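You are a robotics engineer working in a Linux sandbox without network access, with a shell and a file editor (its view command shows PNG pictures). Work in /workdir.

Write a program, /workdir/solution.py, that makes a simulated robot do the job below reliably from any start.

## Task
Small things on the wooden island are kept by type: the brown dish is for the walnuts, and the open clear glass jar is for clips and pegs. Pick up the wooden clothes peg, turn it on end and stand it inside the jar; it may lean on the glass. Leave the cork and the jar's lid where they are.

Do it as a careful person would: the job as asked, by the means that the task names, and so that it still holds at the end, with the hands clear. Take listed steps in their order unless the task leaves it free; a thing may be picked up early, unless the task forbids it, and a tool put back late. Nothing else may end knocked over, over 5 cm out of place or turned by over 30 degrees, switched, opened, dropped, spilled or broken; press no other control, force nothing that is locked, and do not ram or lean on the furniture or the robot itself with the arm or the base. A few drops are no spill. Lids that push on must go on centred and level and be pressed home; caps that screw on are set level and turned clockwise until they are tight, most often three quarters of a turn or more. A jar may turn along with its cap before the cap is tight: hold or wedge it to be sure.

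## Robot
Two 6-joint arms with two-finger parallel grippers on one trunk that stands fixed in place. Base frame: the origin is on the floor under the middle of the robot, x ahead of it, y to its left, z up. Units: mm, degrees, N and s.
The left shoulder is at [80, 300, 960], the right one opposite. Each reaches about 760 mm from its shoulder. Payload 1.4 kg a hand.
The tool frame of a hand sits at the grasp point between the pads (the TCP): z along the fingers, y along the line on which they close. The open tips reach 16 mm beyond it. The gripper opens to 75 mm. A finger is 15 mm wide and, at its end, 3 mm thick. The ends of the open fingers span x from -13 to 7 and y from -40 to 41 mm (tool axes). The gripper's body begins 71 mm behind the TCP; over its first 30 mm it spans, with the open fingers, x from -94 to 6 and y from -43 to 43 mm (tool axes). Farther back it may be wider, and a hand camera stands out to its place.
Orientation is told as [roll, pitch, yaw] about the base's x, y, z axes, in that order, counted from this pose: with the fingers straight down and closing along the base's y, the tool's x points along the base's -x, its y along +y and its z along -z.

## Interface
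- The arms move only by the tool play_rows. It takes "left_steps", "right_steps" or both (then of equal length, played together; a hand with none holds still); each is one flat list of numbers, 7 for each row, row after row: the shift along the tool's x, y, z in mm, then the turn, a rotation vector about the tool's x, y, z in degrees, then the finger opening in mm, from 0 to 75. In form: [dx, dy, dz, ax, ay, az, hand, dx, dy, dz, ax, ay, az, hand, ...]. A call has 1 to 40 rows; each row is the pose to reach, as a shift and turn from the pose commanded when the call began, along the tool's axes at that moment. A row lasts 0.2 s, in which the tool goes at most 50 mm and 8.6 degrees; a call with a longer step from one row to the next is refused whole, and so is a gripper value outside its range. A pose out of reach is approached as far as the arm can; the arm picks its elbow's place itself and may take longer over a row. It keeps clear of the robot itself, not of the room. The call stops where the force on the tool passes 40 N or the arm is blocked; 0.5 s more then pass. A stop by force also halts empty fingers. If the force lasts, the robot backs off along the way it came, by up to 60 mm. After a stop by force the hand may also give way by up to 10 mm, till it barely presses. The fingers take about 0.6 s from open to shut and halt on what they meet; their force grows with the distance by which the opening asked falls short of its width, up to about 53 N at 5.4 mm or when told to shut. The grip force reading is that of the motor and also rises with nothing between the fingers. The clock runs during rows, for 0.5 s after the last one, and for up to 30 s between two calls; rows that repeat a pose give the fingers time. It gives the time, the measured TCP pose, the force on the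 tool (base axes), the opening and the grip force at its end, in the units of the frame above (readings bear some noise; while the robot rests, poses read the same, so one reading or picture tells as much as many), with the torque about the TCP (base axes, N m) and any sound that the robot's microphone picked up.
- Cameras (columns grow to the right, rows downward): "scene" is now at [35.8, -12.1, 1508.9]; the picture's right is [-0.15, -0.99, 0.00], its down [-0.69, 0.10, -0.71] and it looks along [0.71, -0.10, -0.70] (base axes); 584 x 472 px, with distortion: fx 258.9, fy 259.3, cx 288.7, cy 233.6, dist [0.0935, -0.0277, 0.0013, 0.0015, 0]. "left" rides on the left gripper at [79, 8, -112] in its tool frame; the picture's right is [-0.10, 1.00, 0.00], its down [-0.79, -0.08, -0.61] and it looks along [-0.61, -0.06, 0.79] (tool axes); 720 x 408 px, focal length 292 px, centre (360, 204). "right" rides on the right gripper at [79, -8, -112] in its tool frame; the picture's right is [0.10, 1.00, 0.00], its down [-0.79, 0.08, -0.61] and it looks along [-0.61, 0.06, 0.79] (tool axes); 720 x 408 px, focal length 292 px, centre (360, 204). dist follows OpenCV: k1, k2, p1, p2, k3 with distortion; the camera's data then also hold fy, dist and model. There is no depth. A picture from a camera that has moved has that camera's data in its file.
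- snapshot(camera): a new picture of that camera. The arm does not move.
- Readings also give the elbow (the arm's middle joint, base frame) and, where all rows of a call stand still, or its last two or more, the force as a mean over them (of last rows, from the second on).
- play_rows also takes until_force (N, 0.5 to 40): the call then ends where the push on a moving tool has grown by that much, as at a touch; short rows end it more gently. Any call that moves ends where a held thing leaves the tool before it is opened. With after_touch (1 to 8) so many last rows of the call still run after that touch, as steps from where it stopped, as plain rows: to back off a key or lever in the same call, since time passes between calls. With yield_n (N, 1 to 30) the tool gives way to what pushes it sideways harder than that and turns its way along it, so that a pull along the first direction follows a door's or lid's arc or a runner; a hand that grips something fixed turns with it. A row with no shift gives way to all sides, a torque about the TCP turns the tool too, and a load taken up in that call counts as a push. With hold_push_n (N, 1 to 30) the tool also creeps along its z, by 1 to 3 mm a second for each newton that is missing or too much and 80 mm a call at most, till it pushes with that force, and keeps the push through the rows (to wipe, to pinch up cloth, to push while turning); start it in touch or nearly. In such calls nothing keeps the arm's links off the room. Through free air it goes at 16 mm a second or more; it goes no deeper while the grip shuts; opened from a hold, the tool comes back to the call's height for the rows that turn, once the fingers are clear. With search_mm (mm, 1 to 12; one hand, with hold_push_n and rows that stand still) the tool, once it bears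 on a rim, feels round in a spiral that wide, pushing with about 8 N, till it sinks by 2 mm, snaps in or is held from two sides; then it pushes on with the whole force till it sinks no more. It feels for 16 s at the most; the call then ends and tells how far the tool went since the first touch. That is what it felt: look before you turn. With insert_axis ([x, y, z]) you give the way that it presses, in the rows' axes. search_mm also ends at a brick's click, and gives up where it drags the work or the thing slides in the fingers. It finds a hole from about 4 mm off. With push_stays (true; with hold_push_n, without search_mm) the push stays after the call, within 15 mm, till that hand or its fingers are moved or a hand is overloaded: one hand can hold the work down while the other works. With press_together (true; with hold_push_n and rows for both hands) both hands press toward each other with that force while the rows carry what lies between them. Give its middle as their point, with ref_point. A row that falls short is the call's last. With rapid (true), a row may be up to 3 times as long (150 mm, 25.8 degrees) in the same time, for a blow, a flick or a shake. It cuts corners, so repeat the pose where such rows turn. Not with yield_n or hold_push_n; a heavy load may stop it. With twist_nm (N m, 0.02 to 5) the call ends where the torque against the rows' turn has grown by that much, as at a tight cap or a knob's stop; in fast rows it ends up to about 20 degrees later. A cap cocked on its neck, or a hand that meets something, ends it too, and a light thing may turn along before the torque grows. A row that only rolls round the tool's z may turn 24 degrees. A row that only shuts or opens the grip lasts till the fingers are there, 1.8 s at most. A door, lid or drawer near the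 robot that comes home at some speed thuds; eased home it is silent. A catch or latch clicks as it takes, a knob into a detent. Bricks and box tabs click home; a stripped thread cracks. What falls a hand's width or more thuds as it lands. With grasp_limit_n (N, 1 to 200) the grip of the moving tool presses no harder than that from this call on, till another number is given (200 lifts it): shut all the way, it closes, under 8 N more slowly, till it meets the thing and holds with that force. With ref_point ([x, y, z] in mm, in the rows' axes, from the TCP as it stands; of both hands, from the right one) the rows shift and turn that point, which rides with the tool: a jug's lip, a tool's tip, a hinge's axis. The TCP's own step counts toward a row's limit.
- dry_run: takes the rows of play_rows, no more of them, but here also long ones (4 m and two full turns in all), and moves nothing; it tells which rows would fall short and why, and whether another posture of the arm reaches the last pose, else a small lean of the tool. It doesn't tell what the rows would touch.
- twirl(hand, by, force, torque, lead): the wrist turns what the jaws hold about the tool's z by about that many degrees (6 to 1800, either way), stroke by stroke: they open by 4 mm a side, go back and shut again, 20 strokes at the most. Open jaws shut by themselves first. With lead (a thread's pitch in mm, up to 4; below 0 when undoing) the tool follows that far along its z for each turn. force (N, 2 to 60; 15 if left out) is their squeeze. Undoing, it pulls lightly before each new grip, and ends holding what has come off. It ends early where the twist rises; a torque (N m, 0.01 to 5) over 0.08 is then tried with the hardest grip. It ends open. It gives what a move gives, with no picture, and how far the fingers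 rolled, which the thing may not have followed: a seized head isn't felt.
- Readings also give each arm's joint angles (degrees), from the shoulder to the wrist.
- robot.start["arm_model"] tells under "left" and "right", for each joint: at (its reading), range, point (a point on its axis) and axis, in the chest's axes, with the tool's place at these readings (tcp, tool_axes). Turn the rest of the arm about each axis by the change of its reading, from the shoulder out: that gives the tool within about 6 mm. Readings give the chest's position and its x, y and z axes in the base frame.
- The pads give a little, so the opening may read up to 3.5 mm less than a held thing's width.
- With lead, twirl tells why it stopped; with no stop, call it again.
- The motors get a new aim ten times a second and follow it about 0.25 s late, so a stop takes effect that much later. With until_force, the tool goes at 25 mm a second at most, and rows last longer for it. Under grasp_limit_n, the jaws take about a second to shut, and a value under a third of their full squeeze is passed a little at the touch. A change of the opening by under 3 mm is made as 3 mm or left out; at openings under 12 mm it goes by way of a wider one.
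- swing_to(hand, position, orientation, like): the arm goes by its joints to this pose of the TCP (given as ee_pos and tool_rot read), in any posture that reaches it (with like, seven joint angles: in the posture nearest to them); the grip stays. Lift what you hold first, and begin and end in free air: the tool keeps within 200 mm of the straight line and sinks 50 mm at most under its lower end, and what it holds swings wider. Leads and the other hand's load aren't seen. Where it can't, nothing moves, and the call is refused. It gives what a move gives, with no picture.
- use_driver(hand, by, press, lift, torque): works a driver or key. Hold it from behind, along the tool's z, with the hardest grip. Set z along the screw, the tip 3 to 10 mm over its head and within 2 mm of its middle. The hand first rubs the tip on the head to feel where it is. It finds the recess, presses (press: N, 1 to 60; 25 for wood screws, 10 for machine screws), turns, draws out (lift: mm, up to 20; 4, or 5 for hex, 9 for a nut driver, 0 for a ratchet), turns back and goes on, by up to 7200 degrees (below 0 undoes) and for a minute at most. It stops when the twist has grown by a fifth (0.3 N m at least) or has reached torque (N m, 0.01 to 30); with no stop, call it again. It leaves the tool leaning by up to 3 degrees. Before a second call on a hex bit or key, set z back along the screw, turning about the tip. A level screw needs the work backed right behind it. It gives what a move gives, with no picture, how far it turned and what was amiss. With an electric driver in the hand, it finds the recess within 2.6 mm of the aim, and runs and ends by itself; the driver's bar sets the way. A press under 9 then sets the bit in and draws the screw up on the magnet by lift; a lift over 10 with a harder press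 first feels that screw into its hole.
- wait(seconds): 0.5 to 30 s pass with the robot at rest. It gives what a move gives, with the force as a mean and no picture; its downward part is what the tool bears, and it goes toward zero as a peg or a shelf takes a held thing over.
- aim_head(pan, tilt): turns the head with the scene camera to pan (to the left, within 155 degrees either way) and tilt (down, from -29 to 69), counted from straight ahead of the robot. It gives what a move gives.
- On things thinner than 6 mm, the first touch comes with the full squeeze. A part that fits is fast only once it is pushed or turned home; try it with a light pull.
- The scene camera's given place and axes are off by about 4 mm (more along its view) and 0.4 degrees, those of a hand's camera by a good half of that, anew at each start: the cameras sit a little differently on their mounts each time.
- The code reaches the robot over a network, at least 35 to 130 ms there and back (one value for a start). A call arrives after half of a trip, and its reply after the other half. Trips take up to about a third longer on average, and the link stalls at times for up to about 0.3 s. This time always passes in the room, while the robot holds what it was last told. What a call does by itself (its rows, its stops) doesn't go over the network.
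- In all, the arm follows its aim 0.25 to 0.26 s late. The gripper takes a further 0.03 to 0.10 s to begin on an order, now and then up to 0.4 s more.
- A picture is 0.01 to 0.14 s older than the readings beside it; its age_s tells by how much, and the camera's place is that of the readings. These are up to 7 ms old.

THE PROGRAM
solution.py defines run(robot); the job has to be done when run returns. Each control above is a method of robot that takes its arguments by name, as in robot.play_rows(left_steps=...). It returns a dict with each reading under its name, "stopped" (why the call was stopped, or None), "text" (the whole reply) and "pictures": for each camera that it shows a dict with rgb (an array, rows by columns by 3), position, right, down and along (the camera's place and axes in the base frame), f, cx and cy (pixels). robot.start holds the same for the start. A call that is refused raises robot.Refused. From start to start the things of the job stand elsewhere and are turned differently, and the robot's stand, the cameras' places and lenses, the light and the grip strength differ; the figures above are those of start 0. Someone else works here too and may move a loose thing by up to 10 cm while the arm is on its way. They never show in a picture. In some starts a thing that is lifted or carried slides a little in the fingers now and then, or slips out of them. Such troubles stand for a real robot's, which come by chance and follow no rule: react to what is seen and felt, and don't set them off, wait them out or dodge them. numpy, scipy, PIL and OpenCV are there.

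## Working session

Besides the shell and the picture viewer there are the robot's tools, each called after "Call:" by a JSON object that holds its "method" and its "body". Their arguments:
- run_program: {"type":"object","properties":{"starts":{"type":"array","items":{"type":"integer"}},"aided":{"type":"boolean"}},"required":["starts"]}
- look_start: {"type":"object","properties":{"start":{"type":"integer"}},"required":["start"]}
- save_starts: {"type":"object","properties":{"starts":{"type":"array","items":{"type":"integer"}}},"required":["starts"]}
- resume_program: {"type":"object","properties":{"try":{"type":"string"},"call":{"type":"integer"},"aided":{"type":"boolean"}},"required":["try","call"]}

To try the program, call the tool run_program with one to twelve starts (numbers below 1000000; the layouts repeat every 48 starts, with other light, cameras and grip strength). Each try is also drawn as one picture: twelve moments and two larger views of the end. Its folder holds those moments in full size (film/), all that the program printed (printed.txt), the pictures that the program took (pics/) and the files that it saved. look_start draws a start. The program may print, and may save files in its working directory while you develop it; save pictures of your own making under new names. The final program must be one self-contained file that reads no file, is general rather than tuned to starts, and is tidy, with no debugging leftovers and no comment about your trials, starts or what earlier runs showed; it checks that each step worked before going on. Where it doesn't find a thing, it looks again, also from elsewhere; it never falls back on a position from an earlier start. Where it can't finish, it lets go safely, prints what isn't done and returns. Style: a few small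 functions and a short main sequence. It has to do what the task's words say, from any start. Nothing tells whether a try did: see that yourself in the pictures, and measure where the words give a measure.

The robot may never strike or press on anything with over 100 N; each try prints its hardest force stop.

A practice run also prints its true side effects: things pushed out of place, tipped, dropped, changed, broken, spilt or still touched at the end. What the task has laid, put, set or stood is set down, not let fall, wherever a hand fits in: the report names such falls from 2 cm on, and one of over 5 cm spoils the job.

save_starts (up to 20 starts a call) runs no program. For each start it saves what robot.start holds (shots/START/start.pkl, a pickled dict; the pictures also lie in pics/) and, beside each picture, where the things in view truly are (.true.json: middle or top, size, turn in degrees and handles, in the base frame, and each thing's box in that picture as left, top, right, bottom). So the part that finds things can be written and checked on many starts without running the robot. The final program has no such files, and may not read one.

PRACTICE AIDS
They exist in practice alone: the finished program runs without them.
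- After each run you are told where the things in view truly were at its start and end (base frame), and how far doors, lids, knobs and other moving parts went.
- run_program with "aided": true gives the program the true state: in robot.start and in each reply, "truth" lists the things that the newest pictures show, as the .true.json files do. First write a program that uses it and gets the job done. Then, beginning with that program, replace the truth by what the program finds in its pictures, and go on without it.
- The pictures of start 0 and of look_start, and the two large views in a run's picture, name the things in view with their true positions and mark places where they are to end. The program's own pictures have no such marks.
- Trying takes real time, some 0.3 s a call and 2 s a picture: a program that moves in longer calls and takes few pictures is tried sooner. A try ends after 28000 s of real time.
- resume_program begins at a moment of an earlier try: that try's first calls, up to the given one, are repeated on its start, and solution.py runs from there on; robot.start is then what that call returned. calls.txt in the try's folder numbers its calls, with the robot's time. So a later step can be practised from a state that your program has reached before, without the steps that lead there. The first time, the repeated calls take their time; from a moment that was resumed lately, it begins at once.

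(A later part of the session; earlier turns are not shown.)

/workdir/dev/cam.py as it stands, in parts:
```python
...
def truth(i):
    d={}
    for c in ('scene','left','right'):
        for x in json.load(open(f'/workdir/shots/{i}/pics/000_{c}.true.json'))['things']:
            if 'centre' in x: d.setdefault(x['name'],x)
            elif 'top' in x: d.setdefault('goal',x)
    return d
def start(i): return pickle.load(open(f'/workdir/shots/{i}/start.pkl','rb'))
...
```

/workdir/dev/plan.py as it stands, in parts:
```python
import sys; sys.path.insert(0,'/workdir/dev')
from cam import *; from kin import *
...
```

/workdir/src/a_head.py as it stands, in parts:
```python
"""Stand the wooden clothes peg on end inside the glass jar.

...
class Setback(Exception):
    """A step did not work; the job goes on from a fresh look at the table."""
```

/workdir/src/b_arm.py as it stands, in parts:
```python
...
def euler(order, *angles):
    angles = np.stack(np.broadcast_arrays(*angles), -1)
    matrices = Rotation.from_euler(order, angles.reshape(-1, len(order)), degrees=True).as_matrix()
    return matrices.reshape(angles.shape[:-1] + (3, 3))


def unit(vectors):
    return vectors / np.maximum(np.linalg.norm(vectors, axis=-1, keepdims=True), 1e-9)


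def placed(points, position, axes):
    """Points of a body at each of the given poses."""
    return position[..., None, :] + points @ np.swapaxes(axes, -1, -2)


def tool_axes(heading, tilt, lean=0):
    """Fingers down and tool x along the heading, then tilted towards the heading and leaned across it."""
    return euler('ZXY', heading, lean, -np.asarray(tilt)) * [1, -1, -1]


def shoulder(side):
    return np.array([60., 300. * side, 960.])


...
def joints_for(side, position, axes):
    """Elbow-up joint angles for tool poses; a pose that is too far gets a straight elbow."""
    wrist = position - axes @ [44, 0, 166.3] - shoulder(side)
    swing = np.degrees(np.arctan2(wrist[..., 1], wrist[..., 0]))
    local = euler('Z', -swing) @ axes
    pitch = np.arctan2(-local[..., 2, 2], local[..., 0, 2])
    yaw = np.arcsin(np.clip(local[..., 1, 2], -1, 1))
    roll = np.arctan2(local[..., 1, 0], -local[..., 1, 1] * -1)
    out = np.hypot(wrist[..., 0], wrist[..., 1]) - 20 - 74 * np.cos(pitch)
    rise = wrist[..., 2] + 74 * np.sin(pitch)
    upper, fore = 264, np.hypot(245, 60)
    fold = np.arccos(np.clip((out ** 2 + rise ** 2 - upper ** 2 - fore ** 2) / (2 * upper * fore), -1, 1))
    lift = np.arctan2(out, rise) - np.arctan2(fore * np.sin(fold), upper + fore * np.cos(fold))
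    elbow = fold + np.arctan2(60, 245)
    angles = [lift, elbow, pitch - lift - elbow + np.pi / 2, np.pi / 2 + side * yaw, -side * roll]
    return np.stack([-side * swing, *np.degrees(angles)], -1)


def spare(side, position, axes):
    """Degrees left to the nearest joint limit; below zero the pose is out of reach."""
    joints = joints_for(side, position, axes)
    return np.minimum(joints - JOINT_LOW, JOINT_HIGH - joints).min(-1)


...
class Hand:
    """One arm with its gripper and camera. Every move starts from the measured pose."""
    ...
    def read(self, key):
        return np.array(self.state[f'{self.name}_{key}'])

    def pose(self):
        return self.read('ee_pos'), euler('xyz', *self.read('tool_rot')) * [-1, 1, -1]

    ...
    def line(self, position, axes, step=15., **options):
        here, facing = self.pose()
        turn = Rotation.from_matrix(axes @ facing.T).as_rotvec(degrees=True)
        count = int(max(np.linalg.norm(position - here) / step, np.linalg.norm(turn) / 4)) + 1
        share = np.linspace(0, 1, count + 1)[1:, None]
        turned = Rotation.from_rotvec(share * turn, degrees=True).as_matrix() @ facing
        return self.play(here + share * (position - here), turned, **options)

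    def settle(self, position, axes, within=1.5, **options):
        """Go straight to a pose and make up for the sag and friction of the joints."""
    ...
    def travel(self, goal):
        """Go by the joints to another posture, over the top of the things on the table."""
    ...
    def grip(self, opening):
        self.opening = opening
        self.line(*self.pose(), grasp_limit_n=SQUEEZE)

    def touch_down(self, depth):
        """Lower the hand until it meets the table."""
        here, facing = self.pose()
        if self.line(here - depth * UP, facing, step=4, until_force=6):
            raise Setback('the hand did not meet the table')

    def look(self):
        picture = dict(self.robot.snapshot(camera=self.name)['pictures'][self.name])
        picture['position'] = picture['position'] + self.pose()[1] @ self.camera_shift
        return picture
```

```bash
cd /workdir; sed -i 's/-local\[..., 1, 1\] \* -1/local[..., 1, 1]/' src/b_arm.py
cat > src/d_plan.py <<'E'

# ---------------------------------------------------------------- choosing poses

def hand_outline():
    """Points on the outside of the fingers, the gripper's body, the wrist and the camera (tool frame)."""
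    fingers = [(x, y * (OPEN / 2 + 2 + (16 - z) * (0.3 if x > 0 else 0.15)), z) for z in range(16, -69, -14)
               for x in (6, (z - 17) / 2, z - 23) for y in (-1, 1)]
    body = product((-94, -69, -44, -19, 6), (-43, -21, 0, 21, 43), (-71, -101))
    wrist = [(-44 + 36 * np.cos(a), 36 * np.sin(a), z) for a in np.arange(8) * np.pi / 4 for z in (-135, -170, -205)]
    camera = product((30, 50, 70, 96), (-20, 0, 20), (-106, -126))
    return np.array([*fingers, *body, *wrist, *camera], float)


HAND = hand_outline()
WOBBLE = 0.08 * np.linalg.norm(HAND - TIP, axis=1)  # how far each point may lie from where it is read


def azimuth(vector):
    return np.degrees(np.arctan2(vector[..., 1], vector[..., 0]))


def risk(scene, position, axes):
    """From 0 to 1: how likely the hand meets something at each pose.

    A point is blocked where the scene camera saw a thing both in its direction and on the table under it.
    """
    points = placed(HAND, position, axes)
    height = points[..., 2] - TABLE - WOBBLE
    beyond = scene.eye + (points - scene.eye) * ((scene.eye[2] - TABLE) / (scene.eye[2] - TABLE - height))[..., None]
    under, behind = (ndimage.map_coordinates(scene.clutter, np.moveaxis((p - MAP[0, 0])[..., :2], -1, 0) / CELL, order=0)
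                     for p in (points, beyond))
    from_jar = np.linalg.norm((points - scene.jar)[..., :2], axis=-1) - JAR_RADIUS - WOBBLE
    at_jar = np.clip(1 - np.maximum(from_jar, height - JAR_HEIGHT) / 20, 0, 1)
    return np.maximum.reduce([np.minimum(under, behind), at_jar, height < -3]).max(-1)


def grasp_pose(grasp, centre, heading):
    """The tool's pose with the fingertips on the table, on both sides of the peg."""
    axes = tool_axes(heading + grasp.turn, grasp.tilt, grasp.lean)
    along = euler('Z', heading + grasp.turn)[..., 0]
    rise = 6.5 * np.abs(axes[..., 2, 0]) + OPEN / 2 * np.abs(axes[..., 2, 1])
    return centre + np.asarray(grasp.offset)[..., None] * along + rise[..., None] * UP - axes @ TIP, axes


def hover_over(side, position):
    return position + 50 * UP + 25 * unit((shoulder(side) - position) * [1, 1, 0])


def grasp_cost(scene, grasp, centre, heading):
    """How awkward each grasp is; infinite where it is out of reach."""
    side = grasp.hand.side
    position, axes = grasp_pose(grasp, centre, heading)
    hover = hover_over(side, position)
    room = np.minimum(spare(side, position, axes), spare(side, hover, axes))
    cost, usable = np.full(room.shape, np.inf), room > 2
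    if usable.any():
        danger = [risk(scene, p[usable], axes[usable]) for p in (position, hover, hover + 40 * UP)]
        cost[usable] = 100 * np.max(danger, 0) + 2 * np.maximum(8 - room[usable], 0)
    return cost + np.abs(grasp.lean) + np.square(grasp.lean) / 20


def mouth_pose(side, jar, upright, height, forward):
    """The steepest pose within reach with the fingertips' corner that high over the jar's foot, and its tilt.

    The hand comes from the shoulder's side; `forward` moves the corner past the middle of the mouth.
    """
    away = unit((jar - shoulder(side)) * [1, 1, 0])
    tilts = np.arange(35, 96)
    axes = upright @ tool_axes(azimuth(away) + 180, -tilts)
    position = jar + upright @ (forward * away + height * UP) - axes @ TIP_CORNER
    room = spare(side, position, axes)
    best = np.argmax(np.minimum(room, 6))
    return position[best], axes[best], tilts[best] if room[best] > 0 else np.inf


def end_grasps(hands, jar, leans, less_tilt):
    """For each hand that suits the jar, its grasps at the peg's ends and what each costs in depth reached."""
    tilts = [mouth_pose(hand.side, jar, np.eye(3), JAR_HEIGHT - 15, 8)[2] for hand in hands]
    for hand, tilt in zip(hands, tilts):
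        if tilt <= min(max(min(tilts) + 5, 48), 90):
            turn, less, lean = np.array(list(product((0, 180), less_tilt, leans))).T
            offset = np.full(len(turn), END_GRIP - 5 - PEG_LENGTH / 2)
            yield Grasp(hand, turn, np.clip(85 - tilt, 10, 30) - less, lean, offset), less + max(tilt - 42, 0) / 2


def middle_grasps(hand, leans, offsets):
    turn, tilt, lean, offset = np.array(list(product((0, 180), range(-50, 31, 5), leans, offsets))).T
    return Grasp(hand, turn, tilt, lean, offset), np.abs(tilt + 10) / 8 + np.abs(offset) / 3


def cheapest(scene, families, centre, heading):
    """The best of all the given grasps for a peg at that place, and its cost."""
    best = np.inf, None
    for grasps, extra in families:
        cost = grasp_cost(scene, grasps, centre, heading) + extra
        index = cost.argmin()
        if cost[index] < best[0]:
            best = cost[index], Grasp(grasps.hand, *(values[index] for values in grasps[1:]))
    return best


def choose_grasp(scene, hands):
    """A grasp at one end if there is a good one, else one to fetch the peg with; tells which it is."""
    ends = end_grasps(hands, scene.jar, range(-12, 13, 4), (0, 4, 8))
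    middles = [middle_grasps(hand, range(-30, 31, 5), range(-24, 25, 12)) for hand in hands]
    (end_cost, at_end), (cost, fetch) = (cheapest(scene, kind, scene.peg, scene.heading) for kind in (ends, middles))
    if end_cost < min(cost + 30, 80):
        return at_end, True
    if cost > 140:
        raise Setback('no arm has a free way to the peg')
    return fetch, False


def choose_spot(scene, hands, grasp):
    """Where to lay the held peg so that it can be taken by its end, or at least by the hand that suits the jar."""
    x, y, heading = np.array(list(product(np.arange(scene.front + 55, scene.front + 260, 20),
                                          range(-260, 261, 20), range(0, 360, 12)))).T
    spots = np.column_stack([x, y, np.full(len(x), TABLE)])
    cost = grasp_cost(scene, grasp, spots, heading) + np.linalg.norm(spots - scene.peg, axis=1) / 40
    for along in np.linspace(-0.6, 0.6, 5) * PEG_LENGTH:
        point = spots + along * euler('Z', heading)[..., 0]
        cost += 60 * ndimage.map_coordinates(scene.clutter, ((point - MAP[0, 0])[:, :2] / CELL).T, order=0)
        cost += 60 * (np.linalg.norm(point - scene.jar, axis=1) < JAR_RADIUS + 45)
    keep = np.isfinite(cost)
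    spots, heading, cost = spots[keep], heading[keep], cost[keep]
    if not keep.any():
        return scene.peg, scene.heading
    onward = []
    for grasps, extra in end_grasps(hands, scene.jar, (-4, 0, 4), (0,)):
        onward.append(grasp_cost(scene, grasps, spots[:, None], heading[:, None]).min(1) + extra[0])
        reach = spots - shoulder(grasps.hand.side)
        onward.append(np.linalg.norm(reach, axis=1) / 4 + 30 * np.abs(np.sin(np.radians(azimuth(reach) - heading))))
    best = np.argmin(cost + np.min(onward, 0))
    return spots[best], heading[best]

E
cat > src/e_job.py <<'E'

# ---------------------------------------------------------------- the steps of the job

def approach(hand, position, axes):
    hover = hover_over(hand.side, position)
    hand.travel(joints_for(hand.side, hover, axes))
    hand.settle(hover, axes, within=4)


def back_off(hand):
    here, facing = hand.pose()
    hand.line(here + 20 * UP, facing)
    hand.line(hover_over(hand.side, here), facing)


def pick_up(scene, grasp):
    """Close in on the peg by the hand's camera, grip it and lift it. Returns its pose in the hand."""
    hand, centre, heading = grasp.hand, scene.peg, scene.heading
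    hand.opening = OPEN
    approach(hand, *grasp_pose(grasp, centre, heading))
    for lift, search in ((26, 25), (16, 6)):
        centre, heading = see_peg(hand, centre, heading, search)
        position, axes = grasp_pose(grasp, centre, heading)
        hand.settle(position + lift * UP, axes, until_force=None)
    hand.touch_down(32)
    see_peg(hand, centre, heading, 3)
    hand.grip(0)
    see_peg(hand, centre, heading, 3)
    back_off(hand)
    print('grip', hand.read('grip_width'))
    return held_peg(hand, grasp)


def lay_down(grasp, spot, heading):
    hand = grasp.hand
    position, axes = grasp_pose(grasp, spot, heading)
    approach(hand, position, axes)
    hand.settle(position + 22 * UP, axes, within=4)
    hand.touch_down(40)
    hand.grip(OPEN)
    back_off(hand)


def stand_in_jar(hand, jar, held):
    upright = np.eye(3)
    position, axes, tilt = mouth_pose(hand.side, jar, upright, JAR_HEIGHT + 80, -40)
    hand.travel(joints_for(hand.side, position, axes))
    for height, forward in ((70, 0), (35, 4), (8, 8)):
        jar, upright = see_jar(hand, jar, upright)
        position, axes, tilt = mouth_pose(hand.side, jar, upright, JAR_HEIGHT + height, forward)
        hand.settle(position, axes)
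    jar, upright = see_jar(hand, jar, upright)
    depth = 32 * np.cos(np.radians(tilt)) - 2
    hand.settle(*mouth_pose(hand.side, jar, upright, JAR_HEIGHT - depth, 8)[:2], step=6)
    see_jar(hand, jar, upright)
    hand.grip(18)
    see_jar(hand, jar, upright)
    hand.line(position, axes, step=6)
    hand.line(*mouth_pose(hand.side, jar, upright, JAR_HEIGHT + 50, -50)[:2])
    see_jar(hand, jar, upright)


def run(robot):
    hands = [Hand(robot, 'left'), Hand(robot, 'right')]
    for attempt in range(3):
        for hand in hands:
            hand.opening = 75
            hand.travel(LOOKOUTS[0])
        scene = survey(robot, hands)
        grasp, by_end = choose_grasp(scene, hands)
        print(grasp.hand.name, grasp[1:], by_end)
        held = pick_up(scene, grasp)
        if by_end:
            stand_in_jar(grasp.hand, scene.jar, held)
            grasp.hand.travel(LOOKOUTS[0])
            survey(robot, hands)
            return
        spot = choose_spot(scene, hands, grasp)
        print('spot', spot)
        lay_down(grasp, *spot)
E
cat > src/c_see.py <<'E'

# ---------------------------------------------------------------- pictures

def project(picture, points):
    offset = points - picture['position']
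    depth = np.maximum(offset @ picture['along'], 1.)
    x, y = offset @ picture['right'] / depth, offset @ picture['down'] / depth
    if 'dist' in picture:
        k1, k2, p1, p2, k3 = picture['dist']
        r2 = np.minimum(x * x + y * y, 3.)
        stretch = 1 + r2 * (k1 + r2 * (k2 + r2 * k3))
        x, y = (x * stretch + 2 * p1 * x * y + p2 * (r2 + 2 * x * x),
                y * stretch + 2 * p2 * x * y + p1 * (r2 + 2 * y * y))
    pixels = [picture['f'] * x + picture['cx'], picture.get('fy', picture['f']) * y + picture['cy']]
    return np.stack(pixels, -1).astype(np.float32)


def blur(image, sigma):
    return cv2.GaussianBlur(image, (0, 0), sigma)


def slopes(image):
    return cv2.Sobel(image, -1, 1, 0) / 8, cv2.Sobel(image, -1, 0, 1) / 8


def from_above(picture, height=0.):
    """The picture's log colours, drawn on the map of the table at that height."""
    colours = np.log(picture['rgb'].astype(np.float32) + 10)
    return cv2.remap(colours, project(picture, MAP + height * UP), None, cv2.INTER_CUBIC, borderMode=cv2.BORDER_REPLICATE)


def front_edge(picture):
    """The x at which the island's top begins: a little beyond the step from the dark cabinet to the light wood."""
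    strip = blur(from_above(picture).mean(2), 1)[MAP_X < 660][:, np.abs(MAP_Y) < 150]
    return MAP_X[np.median(np.diff(strip, axis=0), axis=1).argmax()] + 25


def clutter_map(picture, front, jar, peg, heading):
    """From 0 to 1: where things other than the peg and the jar show. Grain and reflections have no corners."""
    across, along = slopes(blur(from_above(picture) @ np.float32([0.45, 0.35, 0.2]), 1.2))
    strong = np.sqrt(blur(across ** 2 + along ** 2, 3))
    across, along = across - ndimage.median_filter(across, (51, 1)), along - ndimage.median_filter(along, (1, 51))
    a, b, c = blur(across ** 2, 4), blur(across * along, 4), blur(along ** 2, 4)
    corners = np.sqrt(np.maximum((a + c) / 2 - np.hypot((a - c) / 2, b), 0))
    clutter = np.clip(np.maximum((corners - 0.011) / 0.010, (strong - 0.045) / 0.03), 0, 1)
    clutter[MAP_X < front + 12] = 0
    eye, half = picture['position'], euler('Z', heading)[:, 0] * PEG_LENGTH / 2
    rim = eye + (jar + JAR_HEIGHT * UP - eye) * (eye[2] - TABLE) / (eye[2] - TABLE - JAR_HEIGHT)
    for ends, width in (((peg - half, peg + half), 64), ((jar, rim), 110)):
        cells = [tuple(int(v) for v in (end - MAP[0, 0])[1::-1] / CELL) for end in ends]
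        cv2.line(clutter, *cells, 0, int(width / CELL))
    return cv2.dilate(clutter, cv2.getStructuringElement(cv2.MORPH_ELLIPSE, (13, 13)))

E
cat > dev/aid.py <<'E'

import pickle
LOG=[]; TRUTH={}
def note(r):
    for t in r.get('truth',[]):
        if 'centre' in t: TRUTH[t['name']]=t
        elif 'top' in t: TRUTH['goal']=t
def log(tag,hand,pic,**kw):
    LOG.append(dict(tag=tag,hand=hand and hand.name,pic=pic,pose=hand and hand.pose(),width=hand and hand.read('grip_width'),truth=dict(TRUTH),**kw))
class Spy:
    def __init__(s,robot): s.robot=robot; s.start=robot.start; s.Refused=robot.Refused; note(s.start)
    def __getattr__(s,n):
        def f(**kw):
            kw={k:v for k,v in kw.items() if v is not None}
            r=getattr(s.robot,n)(**kw); note(r)
            if n=='play_rows':
                h='left' if 'left_steps' in kw else 'right'; rows=kw[h+'_steps']
                print(f" {r['clock']} {h[0]} n{len(rows)//7} d{np.round(rows[-7:-4],1)}",r[h+'_ee_pos'],r[h+'_ft_force'],r[h+'_grip_width'],r[h+'_finger_force'],np.round(r[h+'_joint angles']).astype(int),r['text'].split('clock')[0].strip()[:110])
            return r
        return f
def survey(robot,hands):
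    robot.aim_head(pan=0,tilt=48)
    pic=robot.snapshot(camera='scene')['pictures']['scene']; log('scene',None,pic)
    for h in hands: log('lookout',h,h.look())
    t=TRUTH['clothes peg']; peg=np.array([*t['centre'][:2],TABLE]); jar=np.array([*TRUTH['goal']['top'][:2],TABLE])
    print('truth',t,jar)
    front=front_edge(pic)
    return Scene(jar,peg,t['yaw'],front,clutter_map(pic,front,jar,peg,t['yaw']),pic['position'])
def see_peg(hand,centre,heading,search):
    log('peg',hand,hand.look(),centre=centre,heading=heading,search=search); t=TRUTH['clothes peg']; print('peg',t['centre'],t['yaw'],t['tilt'])
    return np.array([*t['centre'][:2],TABLE]),heading+(t['yaw']-heading+90)%180-90
def held_peg(hand,grasp):
    log('held',hand,hand.look(),grasp=tuple(grasp[1:])); print('held',TRUTH['clothes peg'])
def see_jar(hand,jar,upright):
    log('jar',hand,hand.look(),jar=jar); t=TRUTH['clothes peg']; print('jar',TRUTH['goal']['top'],'peg',t['centre'],t['tilt'],t['foot_top_z'])
    return np.array([*TRUTH['goal']['top'][:2],TABLE]),upright
_run=run
def run(robot):
    try: _run(Spy(robot))
    except Setback as e: print('SETBACK',e)
    finally: pickle.dump(LOG,open('log.pkl','wb'))
E
cat src/[a-e]_*.py dev/aid.py > solution.py
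cat > dev/offplan.py <<'E'
import sys,time; sys.path[:0]=['/workdir','/workdir/dev']
import cam; from solution import *
class H:
    def __init__(s,n): s.name=n; s.side=1 if n=='left' else -1
hands=[H('left'),H('right')]
for i in map(int,sys.argv[1:]) if sys.argv[1:] else range(32):
    t=cam.truth(i); pic=cam.start(i)['pictures']['scene']; t0=time.time()
    peg=np.array([*t['clothes peg']['centre'][:2],TABLE]); jar=np.array([*t['goal']['top'][:2],TABLE]); yaw=t['clothes peg']['yaw']
    front=front_edge(pic); sc=Scene(jar,peg,yaw,front,clutter_map(pic,front,jar,peg,yaw),pic['position']); o=[]
    try:
      for k in range(4):
        g,e=choose_grasp(sc,hands); o.append(f"{g.hand.name[0]}{[int(v) for v in g[1:]]} c{float(grasp_cost(sc,g,sc.peg[None],np.array([sc.heading]))[0]):.0f}")
        if e: break
        s,h=choose_spot(sc,hands,g); o.append(f"-> {s[:2].astype(int)} {h:.0f}"); sc=sc._replace(peg=s,heading=h)
    except Setback as e: o.append(str(e))
    print(i,[mouth_pose(h.side,jar,np.eye(3),74,8)[2]*1.0//1 for h in hands].__repr__().replace('np.float64',''),*o,f'{time.time()-t0:.1f}s')
E
python3 dev/offplan.py
```

```text
0 [(50.0), (35.0)] r[0, 30, 12, -28] c64 0.3s
1 [(55.0), (35.0)] r[0, 30, 12, -28] c62 0.3s
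2 [(39.0), (35.0)] l[180, -30, 0, 0] c0 -> [514 100] 36 l[0, 30, 0, -28] c0 0.9s
3 [(67.0), (35.0)] r[180, -40, 0, 0] c0 -> [480  20] 336 r[0, 30, 0, -28] c0 0.7s
4 [(35.0), (37.0)] l[180, 30, 0, -28] c0 0.3s
5 [(47.0), (42.0)] l[0, -30, 0, 0] c0 -> [460  40] 156 r[180, 30, 0, -28] c0 0.6s
6 [(41.0), (39.0)] r[180, 30, 0, -28] c0 0.3s
7 [(38.0), (35.0)] l[180, -20, -15, 0] c29 -> [ 352 -120] 264 r[180, 30, 0, -28] c0 0.7s
8 [(45.0), (35.0)] l[180, -20, 0, 0] c0 -> [442  40] 336 r[0, 30, 0, -28] c0 0.6s
9 [(46.0), (35.0)] l[0, 30, 0, -28] c4 0.3s
10 [(38.0), (35.0)] l[180, -20, -20, -24] c66 -> [418 120] 348 r[0, 30, 0, -28] c0 0.6s
11 [nan, (72.0)] r[0, -45, 0, 0] c0 -> [ 548 -160] 132 r[180, 13, 4, -28] c5 0.4s
12 [(53.0), (35.0)] l[180, -40, 0, 0] c10 -> [512 -40] 324 r[0, 30, 0, -28] c0 0.6s
13 [(35.0), (35.0)] r[0, -40, -30, 24] c92 -> [ 428 -100] 144 r[180, 30, 0, -28] c0 0.6s
14 [(35.0), (59.0)] l[0, -30, -10, -24] c15 -> [416 160] 216 l[180, 30, 0, -28] c0 0.6s
15 [(75.0), (35.0)] r[0, -25, 0, 0] c0 -> [ 492 -100] 144 r[180, 30, 0, -28] c0 0.6s
16 [(53.0), (39.0)] r[180, -15, 0, 0] c0 -> [386 -20] 336 r[0, 30, 0, -28] c0 0.6s
17 [(46.0), (42.0)] r[0, -45, 0, 0] c0 -> [438  40] 288 r[180, 30, 0, -28] c0 0.8s
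18 [(44.0), (56.0)] l[180, 0, -10, -12] c15 -> [480 180] 240 l[180, 30, 0, -28] c0 0.4s
19 [(85.0), (37.0)] r[0, -15, 0, 0] c0 -> [ 456 -120] 144 r[180, 30, 0, -28] c0 0.6s
20 [(49.0), (35.0)] l[180, -30, 0, 0] c0 -> [462  40] 336 r[0, 30, 0, -28] c0 0.5s
21 [(35.0), (35.0)] l[180, -25, 10, -24] c16 -> [438 200] 48 l[0, 30, 0, -28] c0 0.6s
22 [(38.0), (36.0)] l[180, -30, 0, 0] c7 -> [378   0] 24 l[0, 30, 0, -28] c0 0.8s
23 [(35.0), (35.0)] l[180, -35, 5, -12] c6 -> [474  40] 336 r[0, 30, 0, -28] c0 0.7s
24 [(41.0), (35.0)] l[180, -5, 10, -12] c15 -> [474 100] 36 l[0, 30, 0, -28] c0 0.6s
25 [(87.0), (82.0)] l[180, -35, 0, 0] c0 -> [494  80] 264 l[0, 10, 4, -28] c5 0.4s
26 [(44.0), (36.0)] l[180, 10, 15, 0] c27 -> [488 120] 48 l[0, 30, 0, -28] c0 0.4s
27 [(52.0), (48.0)] l[0, -20, -15, 0] c29 -> [512   0] 96 r[0, 30, 0, -28] c0 0.6s
28 [(35.0), (38.0)] l[180, -5, -15, 12] c26 -> [362  80] 336 r[0, 30, 4, -28] c5 0.6s
29 [(61.0), (47.0)] l[180, -40, 0, 12] c0 -> [530  20] 276 l[180, -35, 0, 0] c0 -> [530  20] 276 l[180, -35, 0, 0] c0 -> [530  20] 276 l[180, -35, 0, 0] c0 -> [530  20] 276 0.8s
30 [(41.0), (35.0)] l[180, -20, -15, 0] c26 -> [514  60] 264 l[0, 26, 4, -28] c5 0.4s
31 [(50.0), (59.0)] no arm has a free way to the peg 0.2s
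```

Call:
{"method": "run_program", "body": {"starts": [4,3], "aided": true}}

```text
start 4: the program ran to its end; ended at 58 s after 48 calls; force stops 0; side effects: none; picture: runs/009_start4/film.png
truly, at the start (base frame, mm): clothes peg middle [394.0, 195.0, 925.0], turned -120.0 degrees; nut jar top [495.0, 51.0, 924.0], turned 9.0 degrees; cork middle [450.0, 344.0, 939.0], turned 90.0 degrees; nut cracker lever middle [460.0, -293.0, 1062.0], turned to -31.9 degrees (shut -32.0, open 9.0); nut cracker middle [460.0, -300.0, 957.0], turned -90.0 degrees; nut jar middle [495.0, 51.0, 964.0], turned 9.0 degrees; jar lid middle [660.0, 200.0, 927.0], turned 90.0 degrees; walnut middle [639.0, -352.0, 944.0], turned 113.0 degrees
truly, at the end (base frame, mm): clothes peg middle [478.0, 58.0, 953.0], turned -47.0 degrees; nut jar top [481.0, 61.0, 924.0], turned 8.0 degrees; nut cracker lever middle [460.0, -293.0, 1062.0], turned to -31.9 degrees (shut -32.0, open 9.0); cork middle [450.0, 344.0, 939.0], turned 90.0 degrees; nut cracker middle [460.0, -300.0, 957.0], turned -90.0 degrees; nut jar middle [481.0, 61.0, 964.0], turned 8.0 degrees; walnut middle [639.0, -352.0, 944.0], turned 113.0 degrees; walnut middle [660.0, -316.0, 944.0], turned 113.0 degrees; side plate middle [660.0, -340.0, 932.0], turned 95.0 degrees; walnut middle [681.0, -352.0, 944.0], turned 103.0 degrees; jar lid middle [660.0, 200.0, 927.0], turned 90.0 degrees
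truly, parts that move: nut cracker lever turns from -32 (shut) to 9 (open) degrees: -31.9 at the start, -31.9 to -31.9 on the way, -31.9 at the end
 [  34   -8    0  120   63  119 -100] 
grip 11.2
held {'name': 'clothes peg', 'centre': [363.0, 283.0, 973.0], 'size': [72.0, 12.0, 10.0], 'yaw': -133.0, 'tilt': 0, 'foot_top_z': [968.0, 978.0]}
 33.3 l n27 d[   9.7  208.  -126.6] [453.6, 72.4, 1118.4] [-5.5, 2.5, -4.5] 11.1 24.6 [30 27  0 43 74 90  0] 
jar [495.0, 51.0, 924.0] peg [447.0, 76.0, 1078.0] 63 [1043.0, 1112.0]
 34.9 l n5 d[-19.9   2.   43.3] [490.7, 53.8, 1093.9] [-6.1, 2.1, -3.6] 11.1 25.4 [30 37  0 33 74 90  0] 
 35.9 l n2 d[-1.1 -0.3 -1. ] [492.1, 53.0, 1095.8] [-5.0, 2.7, -5.4] 11.1 25.4 [30 38  0 30 75 90  0] 
jar [495.0, 51.0, 924.0] peg [485.0, 57.0, 1055.0] 64 [1020.0, 1089.0]
 37.5 l n4 d[18.6 -0.2 30.1] [500.8, 46.8, 1076.1] [-4.5, 3.0, -1.2] 11.2 25.2 [30 34  0 44 64 90  0] 
 38.6 l n3 d[15.5  0.8  7.5] [492.9, 52.0, 1050.5] [-0.7, -0.1, 0.4] 11.2 25.7 [30 36  0 44 67 90  0] 
 39.6 l n2 d[-7.2  0.1 -7.3] [492.7, 51.6, 1050.6] [-2.5, 1.3, -2.2] 11.2 25.1 [30 35  0 45 66 90  0] 
jar [492.0, 52.0, 932.0] peg [479.0, 60.0, 1014.0] 47 [984.0, 1044.0]
 40.8 l n3 d[ 6.9  0.  15.9] [496.5, 49.5, 1034.2] [5.5, -3.0, 2.8] 11.2 25.2 [30 31  0 57 57 90  0] 
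 41.8 l n2 d[ 1.5 -0.1 -0.3] [494.0, 51.0, 1034.3] [-0.2, 0.2, -0.9] 11.2 25.1 [30 31  0 56 58 90  0] 
 42.7 l n2 d[-0.8 -0.1  1.5] [493.7, 50.5, 1034.2] [-2.1, 0.8, -1.7] 11.2 25.6 [30 31  0 56 58 90  0] 
jar [483.0, 59.0, 924.0] peg [482.0, 59.0, 997.0] 49 [966.0, 1027.0]
 44.7 l n7 d[26.8  2.  21.4] [490.2, 54.7, 1006.3] [4.7, -2.9, 2.5] 11.2 25.7 [30 27  0 70 47 90  0] 
 45.9 l n3 d[6.7 0.1 1.3] [489.5, 54.9, 1005.4] [4.7, -3.4, 4.0] 11.2 25.8 [30 26  0 71 46 90  0] 
 46.8 l n2 d[5.6 0.3 0.9] [488.4, 55.4, 1004.5] [-3.3, 2.4, -1.6] 11.2 25.4 [30 26  0 72 46 90  0] 
jar [481.0, 61.0, 924.0] peg [478.0, 63.0, 967.0] 53 [935.0, 999.0]
 48.0 l n2 d[0. 0. 0.] [482.5, 59.8, 1001.0] [0.4, -0.2, 0.9] 18.1 0.0 [30 26  0 72 48 90  0] 
jar [481.0, 61.0, 924.0] peg [478.0, 59.0, 953.0] 45 [924.0, 982.0]
 50.3 l n8 d[-31.5  -2.1 -17.8] [490.5, 54.6, 1026.9] [-5.8, 3.3, -1.8] 18.1 0.0 [30 32  0 56 59 90  0] 
 52.2 l n7 d[ 26.4   0.1 -75. ] [440.5, 83.6, 1070.4] [4.5, -2.9, 2.4] 18.1 0.0 [30 17  0 68 60 91  0] 
jar [481.0, 61.0, 924.0] peg [478.0, 58.0, 953.0] 44 [924.0, 981.0]
 56.4 l n18 d[  73.3  149.1 -205.3] [356.5, 301.2, 1201.6] [1.7, -1.3, 3.2] 18.1 0.0 [  0 -12   0  71  83  75 -90] 
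truth {'name': 'clothes peg', 'centre': [478.0, 58.0, 953.0], 'size': [72.0, 12.0, 10.0], 'yaw': -47.0, 'tilt': 44, 'foot_top_z': [924.0, 981.0]} [481.  61. 920.]

start 3: the program ran to its end; ended at 67 s after 53 calls; force stops 0; side effects: none; picture: runs/009_start3/film.png
truly, at the start (base frame, mm): clothes peg middle [568.0, 17.0, 925.0], turned 52.0 degrees; nut jar top [577.0, -178.0, 924.0], turned -105.0 degrees; cork middle [408.0, 200.0, 939.0], turned 90.0 degrees; nut cracker lever middle [460.0, -393.0, 1062.0], turned to -31.9 degrees (shut -32.0, open 9.0); nut cracker middle [460.0, -400.0, 957.0], turned -90.0 degrees; walnut middle [639.0, -452.0, 944.0], turned 113.0 degrees; jar lid middle [660.0, 100.0, 927.0], turned 90.0 degrees; walnut middle [660.0, -416.0, 944.0], turned 113.0 degrees; side plate middle [660.0, -440.0, 932.0], turned 95.0 degrees; nut jar middle [577.0, -178.0, 964.0], turned -105.0 degrees
truly, at the end (base frame, mm): clothes peg middle [595.0, 62.0, 925.0], turned -145.0 degrees; nut jar top [577.0, -178.0, 924.0], turned -105.0 degrees; jar lid middle [660.0, 100.0, 927.0], turned 90.0 degrees; nut jar middle [577.0, -178.0, 964.0], turned -105.0 degrees; cork middle [408.0, 200.0, 939.0], turned 90.0 degrees; nut cracker lever middle [460.0, -393.0, 1062.0], turned to -31.9 degrees (shut -32.0, open 9.0); wooden bowl middle [900.0, -190.0, 996.0], turned 90.0 degrees
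truly, parts that move: nut cracker lever turns from -32 (shut) to 9 (open) degrees: -31.9 at the start, -31.9 to -31.9 on the way, -31.9 at the end
0 0.1 [ 45  54   0  33  76 127  63] 
 37.5 r n2 d[0. 0. 0.] [481.7, 20.7, 959.8] [-0.4, -1.5, 0.3] 28.1 0.0 [ 45  54   0  32  76 127  63] 
 38.5 r n3 d[-12.9   0.1 -15.3] [481.0, 20.0, 979.0] [-3.3, -2.3, 0.1] 28.1 0.0 [ 45  59   0  19  84 127  63] 
 39.9 r n4 d[-11.2 -20.7 -31.2] [464.2, 5.7, 998.1] [3.7, 3.4, 1.8] 28.1 0.1 [ 45  52   0  27  85 127  63] 
 46.6 r n31 d[-145.  -325.7 -132. ] [354.2, -301.3, 1203.2] [2.0, -0.1, 4.1] 74.9 0.1 [  0 -12   0  71  83  75 -90] 
truth {'name': 'clothes peg', 'centre': [578.0, 75.0, 925.0], 'size': [72.0, 12.0, 10.0], 'yaw': 61.0, 'tilt': 0, 'foot_top_z': [920.0, 930.0]} [ 577. -178.  920.]
right (np.int64(180), np.int64(-50), np.int64(0), np.int64(24)) False
 52.2 r n18 d[-246.    -8.   361.3] [538.6, 26.9, 991.9] [-10.1, -3.8, -3.4] 27.7 0.0 [ 29  39   0  61  34  66 -22] 
 53.2 r n2 d[3.5 0.1 6.2] [539.8, 30.0, 984.9] [-8.1, -3.1, -2.7] 27.7 0.0 [ 29  40   0  59  35  66 -22] 
peg [578.0, 75.0, 925.0] 61.0 0
 54.6 r n4 d[  4.2 -11.6  31.7] [562.3, 43.3, 962.7] [-7.2, -4.3, -2.6] 27.7 0.1 [ 29  48   0  52  35  66 -22] 
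 55.5 r n2 d[1.7 1.6 0.2] [560.5, 44.9, 961.7] [-3.0, -2.7, -1.0] 27.7 0.0 [ 30  48   0  52  35  66 -22] 
 56.5 r n2 d[ 1.3 -0.7 -0.8] [560.7, 44.1, 961.3] [2.2, 1.3, 1.1] 27.7 0.0 [ 30  48   0  52  35  66 -22] 
peg [578.0, 75.0, 925.0] 61.0 0
 57.5 r n2 d[ 8.2 -0.2  5.8] [559.5, 43.8, 943.9] [6.7, 3.3, 2.4] 27.7 0.1 [ 30  48   0  56  31  66 -21] 
 58.4 r n2 d[-5.6 -1.  -4.8] [558.6, 42.2, 948.1] [-4.2, -2.1, -2.2] 27.7 0.1 [ 30  48   0  55  33  66 -21] 
 59.5 r n2 d[-3.6 -1.  -0.7] [560.8, 43.7, 951.5] [4.1, 2.5, -0.7] 27.7 0.0 [ 30  48   0  55  32  67 -21] 
 60.5 r n10 d[24.5  0.  20.6] [561.1, 43.4, 948.8] [-0.1, -1.0, 0.2] 27.7 0.1 [ 30  48   0  55  32  67 -21] 
peg [578.0, 75.0, 925.0] 61.0 0
 62.3 r n2 d[0. 0. 0.] [561.9, 44.0, 948.2] [1.4, 0.6, 0.1] 11.3 24.9 [ 30  48   0  55  31  67 -21] 
peg [581.0, 74.0, 925.0] 64.0 1
 63.5 r n3 d[-15.4  -0.1 -12.8] [561.2, 43.0, 966.5] [-4.0, -1.4, -2.1] 11.3 25.2 [ 30  48   0  51  35  67 -22] 
 64.9 r n4 d[-10.8  10.8 -36.6] [543.9, 31.4, 997.9] [5.0, 3.3, 1.6] 11.3 25.1 [ 29  42   0  55  38  67 -22] 
grip 11.3
held {'name': 'clothes peg', 'centre': [562.0, 64.0, 975.0], 'size': [72.0, 12.0, 10.0], 'yaw': 64.0, 'tilt': 1, 'foot_top_z': [970.0, 980.0]}
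spot (array([480.,  40., 920.]), np.float64(336.0))
 67.1 r n27 d[ 41.6 104.  -31.5] [525.5, 21.6, 1112.3] [-0.7, 0.4, 0.2] 0.8 0.1 [ 30  30   0  54  38  67 -22] 
SETBACK the right arm was stopped on its way
```

```bash
cd /workdir; head -32 runs/009_start4/printed.txt | cut -c1-200; echo; head -40 runs/009_start3/printed.txt | cut -c1-220; tail -3 runs/009_start3/printed.txt
```

```text
 5.0 l n22 d[ -53.2   -2.1 -166. ] [356.1, 301.0, 1197.0] [-0.7, 0.6, -1.8] 75.0 0.0 [  0 -12   0  72  83  75 -90] 
 10.0 r n22 d[-121.3  162.4 -164. ] [357.2, -302.2, 1196.7] [-1.9, -1.0, -6.0] 75.0 0.1 [ -1 -12   0  72  82  75 -90] 
truth {'name': 'clothes peg', 'centre': [394.0, 195.0, 925.0], 'size': [72.0, 12.0, 10.0], 'yaw': -120.0, 'tilt': 0, 'foot_top_z': [920.0, 930.0]} [495.  51. 920.]
left (np.int64(180), np.int64(30), np.int64(0), np.float64(-28.0)) True
 15.0 l n14 d[ -80.7 -130.6  191.6] [356.3, 171.9, 992.4] [-1.9, 0.5, 0.5] 28.3 0.0 [ 45  14   0  96  77 119 -74] 
 15.9 l n2 d[-2.7 -3.8  4.5] [355.1, 172.6, 988.1] [1.4, 0.4, 2.1] 28.3 0.0 [ 45  15   0  96  77 119 -73] 
peg [389.0, 275.0, 925.0] -133.0 0
 18.0 l n7 d[ 48.6 -30.1  56.8] [363.0, 249.0, 960.7] [2.3, -3.3, 0.5] 28.3 0.0 [  33   -1    0  120   56  120 -102] 
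 18.9 l n2 d[ 1.9  1.2 -1.7] [364.1, 248.5, 962.5] [2.1, -3.3, 0.1] 28.3 0.1 [  32   -2    0  121   55  120 -102] 
peg [389.0, 275.0, 925.0] -133.0 0
 19.9 l n2 d[-4.4  0.1  8.3] [363.7, 249.4, 955.8] [0.7, -1.8, 1.4] 28.3 0.1 [  32   -2    0  122   53  119 -103] 
 20.9 l n2 d[-1.4  1.   2.3] [365.1, 248.5, 953.4] [-0.4, -0.7, 1.0] 28.3 0.0 [  32   -2    0  122   52  119 -102] 
 22.6 l n10 d[-16.   -0.1  27.7] [365.8, 248.4, 942.0] [1.1, -1.7, 0.9] 28.3 0.1 [  32   -1    0  124   50  120 -102] 
peg [389.0, 275.0, 925.0] -133.0 0
 24.7 l n2 d[0. 0. 0.] [365.6, 249.1, 942.3] [-2.1, -1.6, 0.6] 11.2 25.3 [  32   -1    0  124   50  119 -103] 
peg [388.0, 277.0, 925.0] -133.0 0
 25.9 l n3 d[ 10.    0.1 -17.3] [364.0, 250.0, 957.6] [0.8, 0.5, -1.3] 11.2 24.7 [  32   -2    0  121   54  119 -103] 
 27.3 l n4 d[  5.5 -19.4 -36.6] [340.8, 253.5, 989.8] [-0.1, 0.3, -2.9] 11.2 25.4 [  34   -8    0  120   63  119 -100] 
grip 11.2
held {'name': 'clothes peg', 'centre': [363.0, 283.0, 973.0], 'size': [72.0, 12.0, 10.0], 'yaw': -133.0, 'tilt': 0, 'foot_top_z': [968.0, 978.0]}
 33.3 l n27 d[   9.7  208.  -126.6] [453.6, 72.4, 1118.4] [-5.5, 2.5, -4.5] 11.1 24.6 [30 27  0 43 74 90  0] 
jar [495.0, 51.0, 924.0] peg [447.0, 76.0, 1078.0] 63 [1043.0, 1112.0]
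 34.9 l n5 d[-19.9   2.   43.3] [490.7, 53.8, 1093.9] [-6.1, 2.1, -3.6] 11.1 25.4 [30 37  0 33 74 90  0] 
 35.9 l n2 d[-1.1 -0.3 -1. ] [492.1, 53.0, 1095.8] [-5.0, 2.7, -5.4] 11.1 25.4 [30 38  0 30 75 90  0] 
jar [495.0, 51.0, 924.0] peg [485.0, 57.0, 1055.0] 64 [1020.0, 1089.0]
 37.5 l n4 d[18.6 -0.2 30.1] [500.8, 46.8, 1076.1] [-4.5, 3.0, -1.2] 11.2 25.2 [30 34  0 44 64 90  0] 
 38.6 l n3 d[15.5  0.8  7.5] [492.9, 52.0, 1050.5] [-0.7, -0.1, 0.4] 11.2 25.7 [30 36  0 44 67 90  0] 
 39.6 l n2 d[-7.2  0.1 -7.3] [492.7, 51.6, 1050.6] [-2.5, 1.3, -2.2] 11.2 25.1 [30 35  0 45 66 90  0] 
jar [492.0, 52.0, 932.0] peg [479.0, 60.0, 1014.0] 47 [984.0, 1044.0]
 40.8 l n3 d[ 6.9  0.  15.9] [496.5, 49.5, 1034.2] [5.5, -3.0, 2.8] 11.2 25.2 [30 31  0 57 57 90  0] 
 41.8 l n2 d[ 1.5 -0.1 -0.3] [494.0, 51.0, 1034.3] [-0.2, 0.2, -0.9] 11.2 25.1 [30 31  0 56 58 90  0] 
 42.7 l n2 d[-0.8 -0.1  1.5] [493.7, 50.5, 1034.2] [-2.1, 0.8, -1.7] 11.2 25.6 [30 31  0 56 58 90  0] 

 5.0 l n22 d[ -53.    -0.7 -164.9] [356.6, 300.5, 1196.7] [-1.9, -0.4, -3.6] 74.9 0.1 [  0 -12   0  72  82  75 -90] 
 9.9 r n22 d[-121.3  162.4 -166.3] [358.2, -300.2, 1196.3] [-1.1, -1.5, -2.2] 74.9 0.0 [  0 -12   0  73  82  75 -90] 
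truth {'name': 'clothes peg', 'centre': [568.0, 17.0, 925.0], 'size': [72.0, 12.0, 10.0], 'yaw': 52.0, 'tilt': 0, 'foot_top_z': [920.0, 930.0]} [ 577. -178.  920.]
right (np.int64(180), np.int64(-40), np.int64(0), np.int64(-12)) False
 15.9 r n18 d[-223.6  -20.5  350.4] [549.6, 4.3, 996.9] [4.6, 2.6, 2.9] 28.1 0.1 [ 29  49   0  38  55  76 -18] 
 16.8 r n2 d[7.2 2.  7.6] [547.9, 4.9, 983.1] [3.0, 1.8, 2.8] 28.1 0.1 [ 29  49   0  40  54  76 -18] 
peg [578.0, 75.0, 925.0] 61.0 0
 17.8 r n7 d[-45.   19.4  64.1] [555.8, 26.4, 972.8] [-2.3, -2.1, 0.6] 28.1 0.1 [ 30  62   0  16  64  75 -18] 
 18.6 r n5 d[-35.1  10.6  42.5] [555.6, 26.9, 972.9] [-1.0, 0.1, 0.8] 28.1 0.1 [ 30  63   0  15  65  75 -18] 
 19.3 r n5 d[-34.8  10.   42.4] [555.0, 27.7, 969.7] [0.7, -0.2, -0.5] 28.1 0.0 [ 31  64   0  14  65  75 -19] 
peg [578.0, 75.0, 925.0] 61.0 0
 20.1 r n5 d[-30.6   8.7  47.3] [555.0, 28.8, 969.5] [0.5, -0.4, -0.8] 28.1 0.0 [ 31  64   0  15  65  75 -19] 
 20.9 r n5 d[-29.9   7.8  46.7] [554.8, 30.6, 969.7] [0.1, -1.2, 0.6] 28.1 0.1 [ 31  64   0  15  64  75 -19] 
 21.6 r n5 d[-28.6   6.5  46. ] [555.1, 30.9, 969.8] [-0.4, 0.0, 0.5] 28.1 0.1 [ 31  64   0  15  64  75 -19] 
 22.8 r n10 d[20.4 -0.2 24.7] [560.3, 33.7, 973.0] [-4.4, -3.3, 1.0] 28.1 0.1 [ 31  61   0  20  60  75 -19] 
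peg [578.0, 75.0, 925.0] 61.0 0
 24.8 r n2 d[0. 0. 0.] [558.3, 32.5, 961.8] [2.7, 1.8, 0.3] 0.0 0.1 [ 31  61   0  22  60  75 -19] 
peg [578.0, 75.0, 925.0] 61.0 0
 25.7 r n3 d[-12.8   0.1 -15.3] [558.5, 32.7, 972.8] [-1.6, -1.6, -0.8] 0.0 0.0 [ 31  61   0  20  61  75 -19] 
 27.2 r n5 d[ -7.7   9.  -44.9] [536.3, 19.2, 1011.3] [-2.6, -2.3, -1.1] 0.0 0.1 [ 31  56   0  20  67  75 -19] 
grip 0.0
held {'name': 'clothes peg', 'centre': [578.0, 75.0, 925.0], 'size': [72.0, 12.0, 10.0], 'yaw': 61.0, 'tilt': 0, 'foot_top_z': [920.0, 930.0]}
spot (array([480.,  20., 920.]), np.float64(336.0))
 33.0 r n24 d[ 58.3  52.5 -16.1] [461.8, 4.0, 990.3] [-0.9, -0.5, 0.8] 0.0 0.2 [ 45  46   0  41  76 126  63] 
 34.0 r n2 d[2.7 0.1 2.8] [461.3, 3.8, 983.9] [3.5, 3.0, 2.5] 0.0 0.0 [ 45  46   0  43  75 127  63] 
 35.3 r n4 d[ 6.8 22.6 27.3] [481.1, 19.7, 959.6] [2.5, 2.5, 1.4] 0.0 0.1 [ 45  54   0  34  75 127  63] 
 36.4 r n12 d[25.8 -0.2 30.6] [481.9, 20.4, 959.8] [-0.2, -0.3, -0.2] 0.0 0.1 [ 45  54   0  33  76 127  63] 
 37.5 r n2 d[0. 0. 0.] [481.7, 20.7, 959.8] [-0.4, -1.5, 0.3] 28.1 0.0 [ 45  54   0  32  76 127  63] 
 38.5 r n3 d[-12.9   0.1 -15.3] [481.0, 20.0, 979.0] [-3.3, -2.3, 0.1] 28.1 0.0 [ 45  59   0  19  84 127  63] 
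 39.9 r n4 d[-11.2 -20.7 -31.2] [464.2, 5.7, 998.1] [3.7, 3.4, 1.8] 28.1 0.1 [ 45  52   0  27  85 127  63] 
 46.6 r n31 d[-145.  -325.7 -132. ] [354.2, -301.3, 1203.2] [2.0, -0.1, 4.1] 74.9 0.1 [  0 -12   0  71  83  75 -90] 
truth {'name': 'clothes peg', 'centre': [578.0, 75.0, 925.0], 'size': [72.0, 12.0, 10.0], 'yaw': 61.0, 'tilt': 0, 'foot_top_z': [920.0, 930.0]} [ 577. -178.  920.]
right (np.int64(180), np.int64(-50), np.int64(0), np.int64(24)) False
 52.2 r n18 d[-246.    -8.   361.3] [538.6, 26.9, 991.9] [-10.1, -3.8, -3.4] 27.7 0.0 [ 29  39   0  61  34  66 -22] 
 53.2 r n2 d[3.5 0.1 6.2] [539.8, 30.0, 984.9] [-8.1, -3.1, -2.7] 27.7 0.0 [ 29  40   0  59  35  66 -22] 
peg [578.0, 75.0, 925.0] 61.0 0
 54.6 r n4 d[  4.2 -11.6  31.7] [562.3, 43.3, 962.7] [-7.2, -4.3, -2.6] 27.7 0.1 [ 29  48   0  52  35  66 -22] 
 55.5 r n2 d[1.7 1.6 0.2] [560.5, 44.9, 961.7] [-3.0, -2.7, -1.0] 27.7 0.0 [ 30  48   0  52  35  66 -22] 
 56.5 r n2 d[ 1.3 -0.7 -0.8] [560.7, 44.1, 961.3] [2.2, 1.3, 1.1] 27.7 0.0 [ 30  48   0  52  35  66 -22] 
peg [578.0, 75.0, 925.0] 61.0 0
spot (array([480.,  40., 920.]), np.float64(336.0))
 67.1 r n27 d[ 41.6 104.  -31.5] [525.5, 21.6, 1112.3] [-0.7, 0.4, 0.2] 0.8 0.1 [ 30  30   0  54  38  67 -22] 
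SETBACK the right arm was stopped on its way
```

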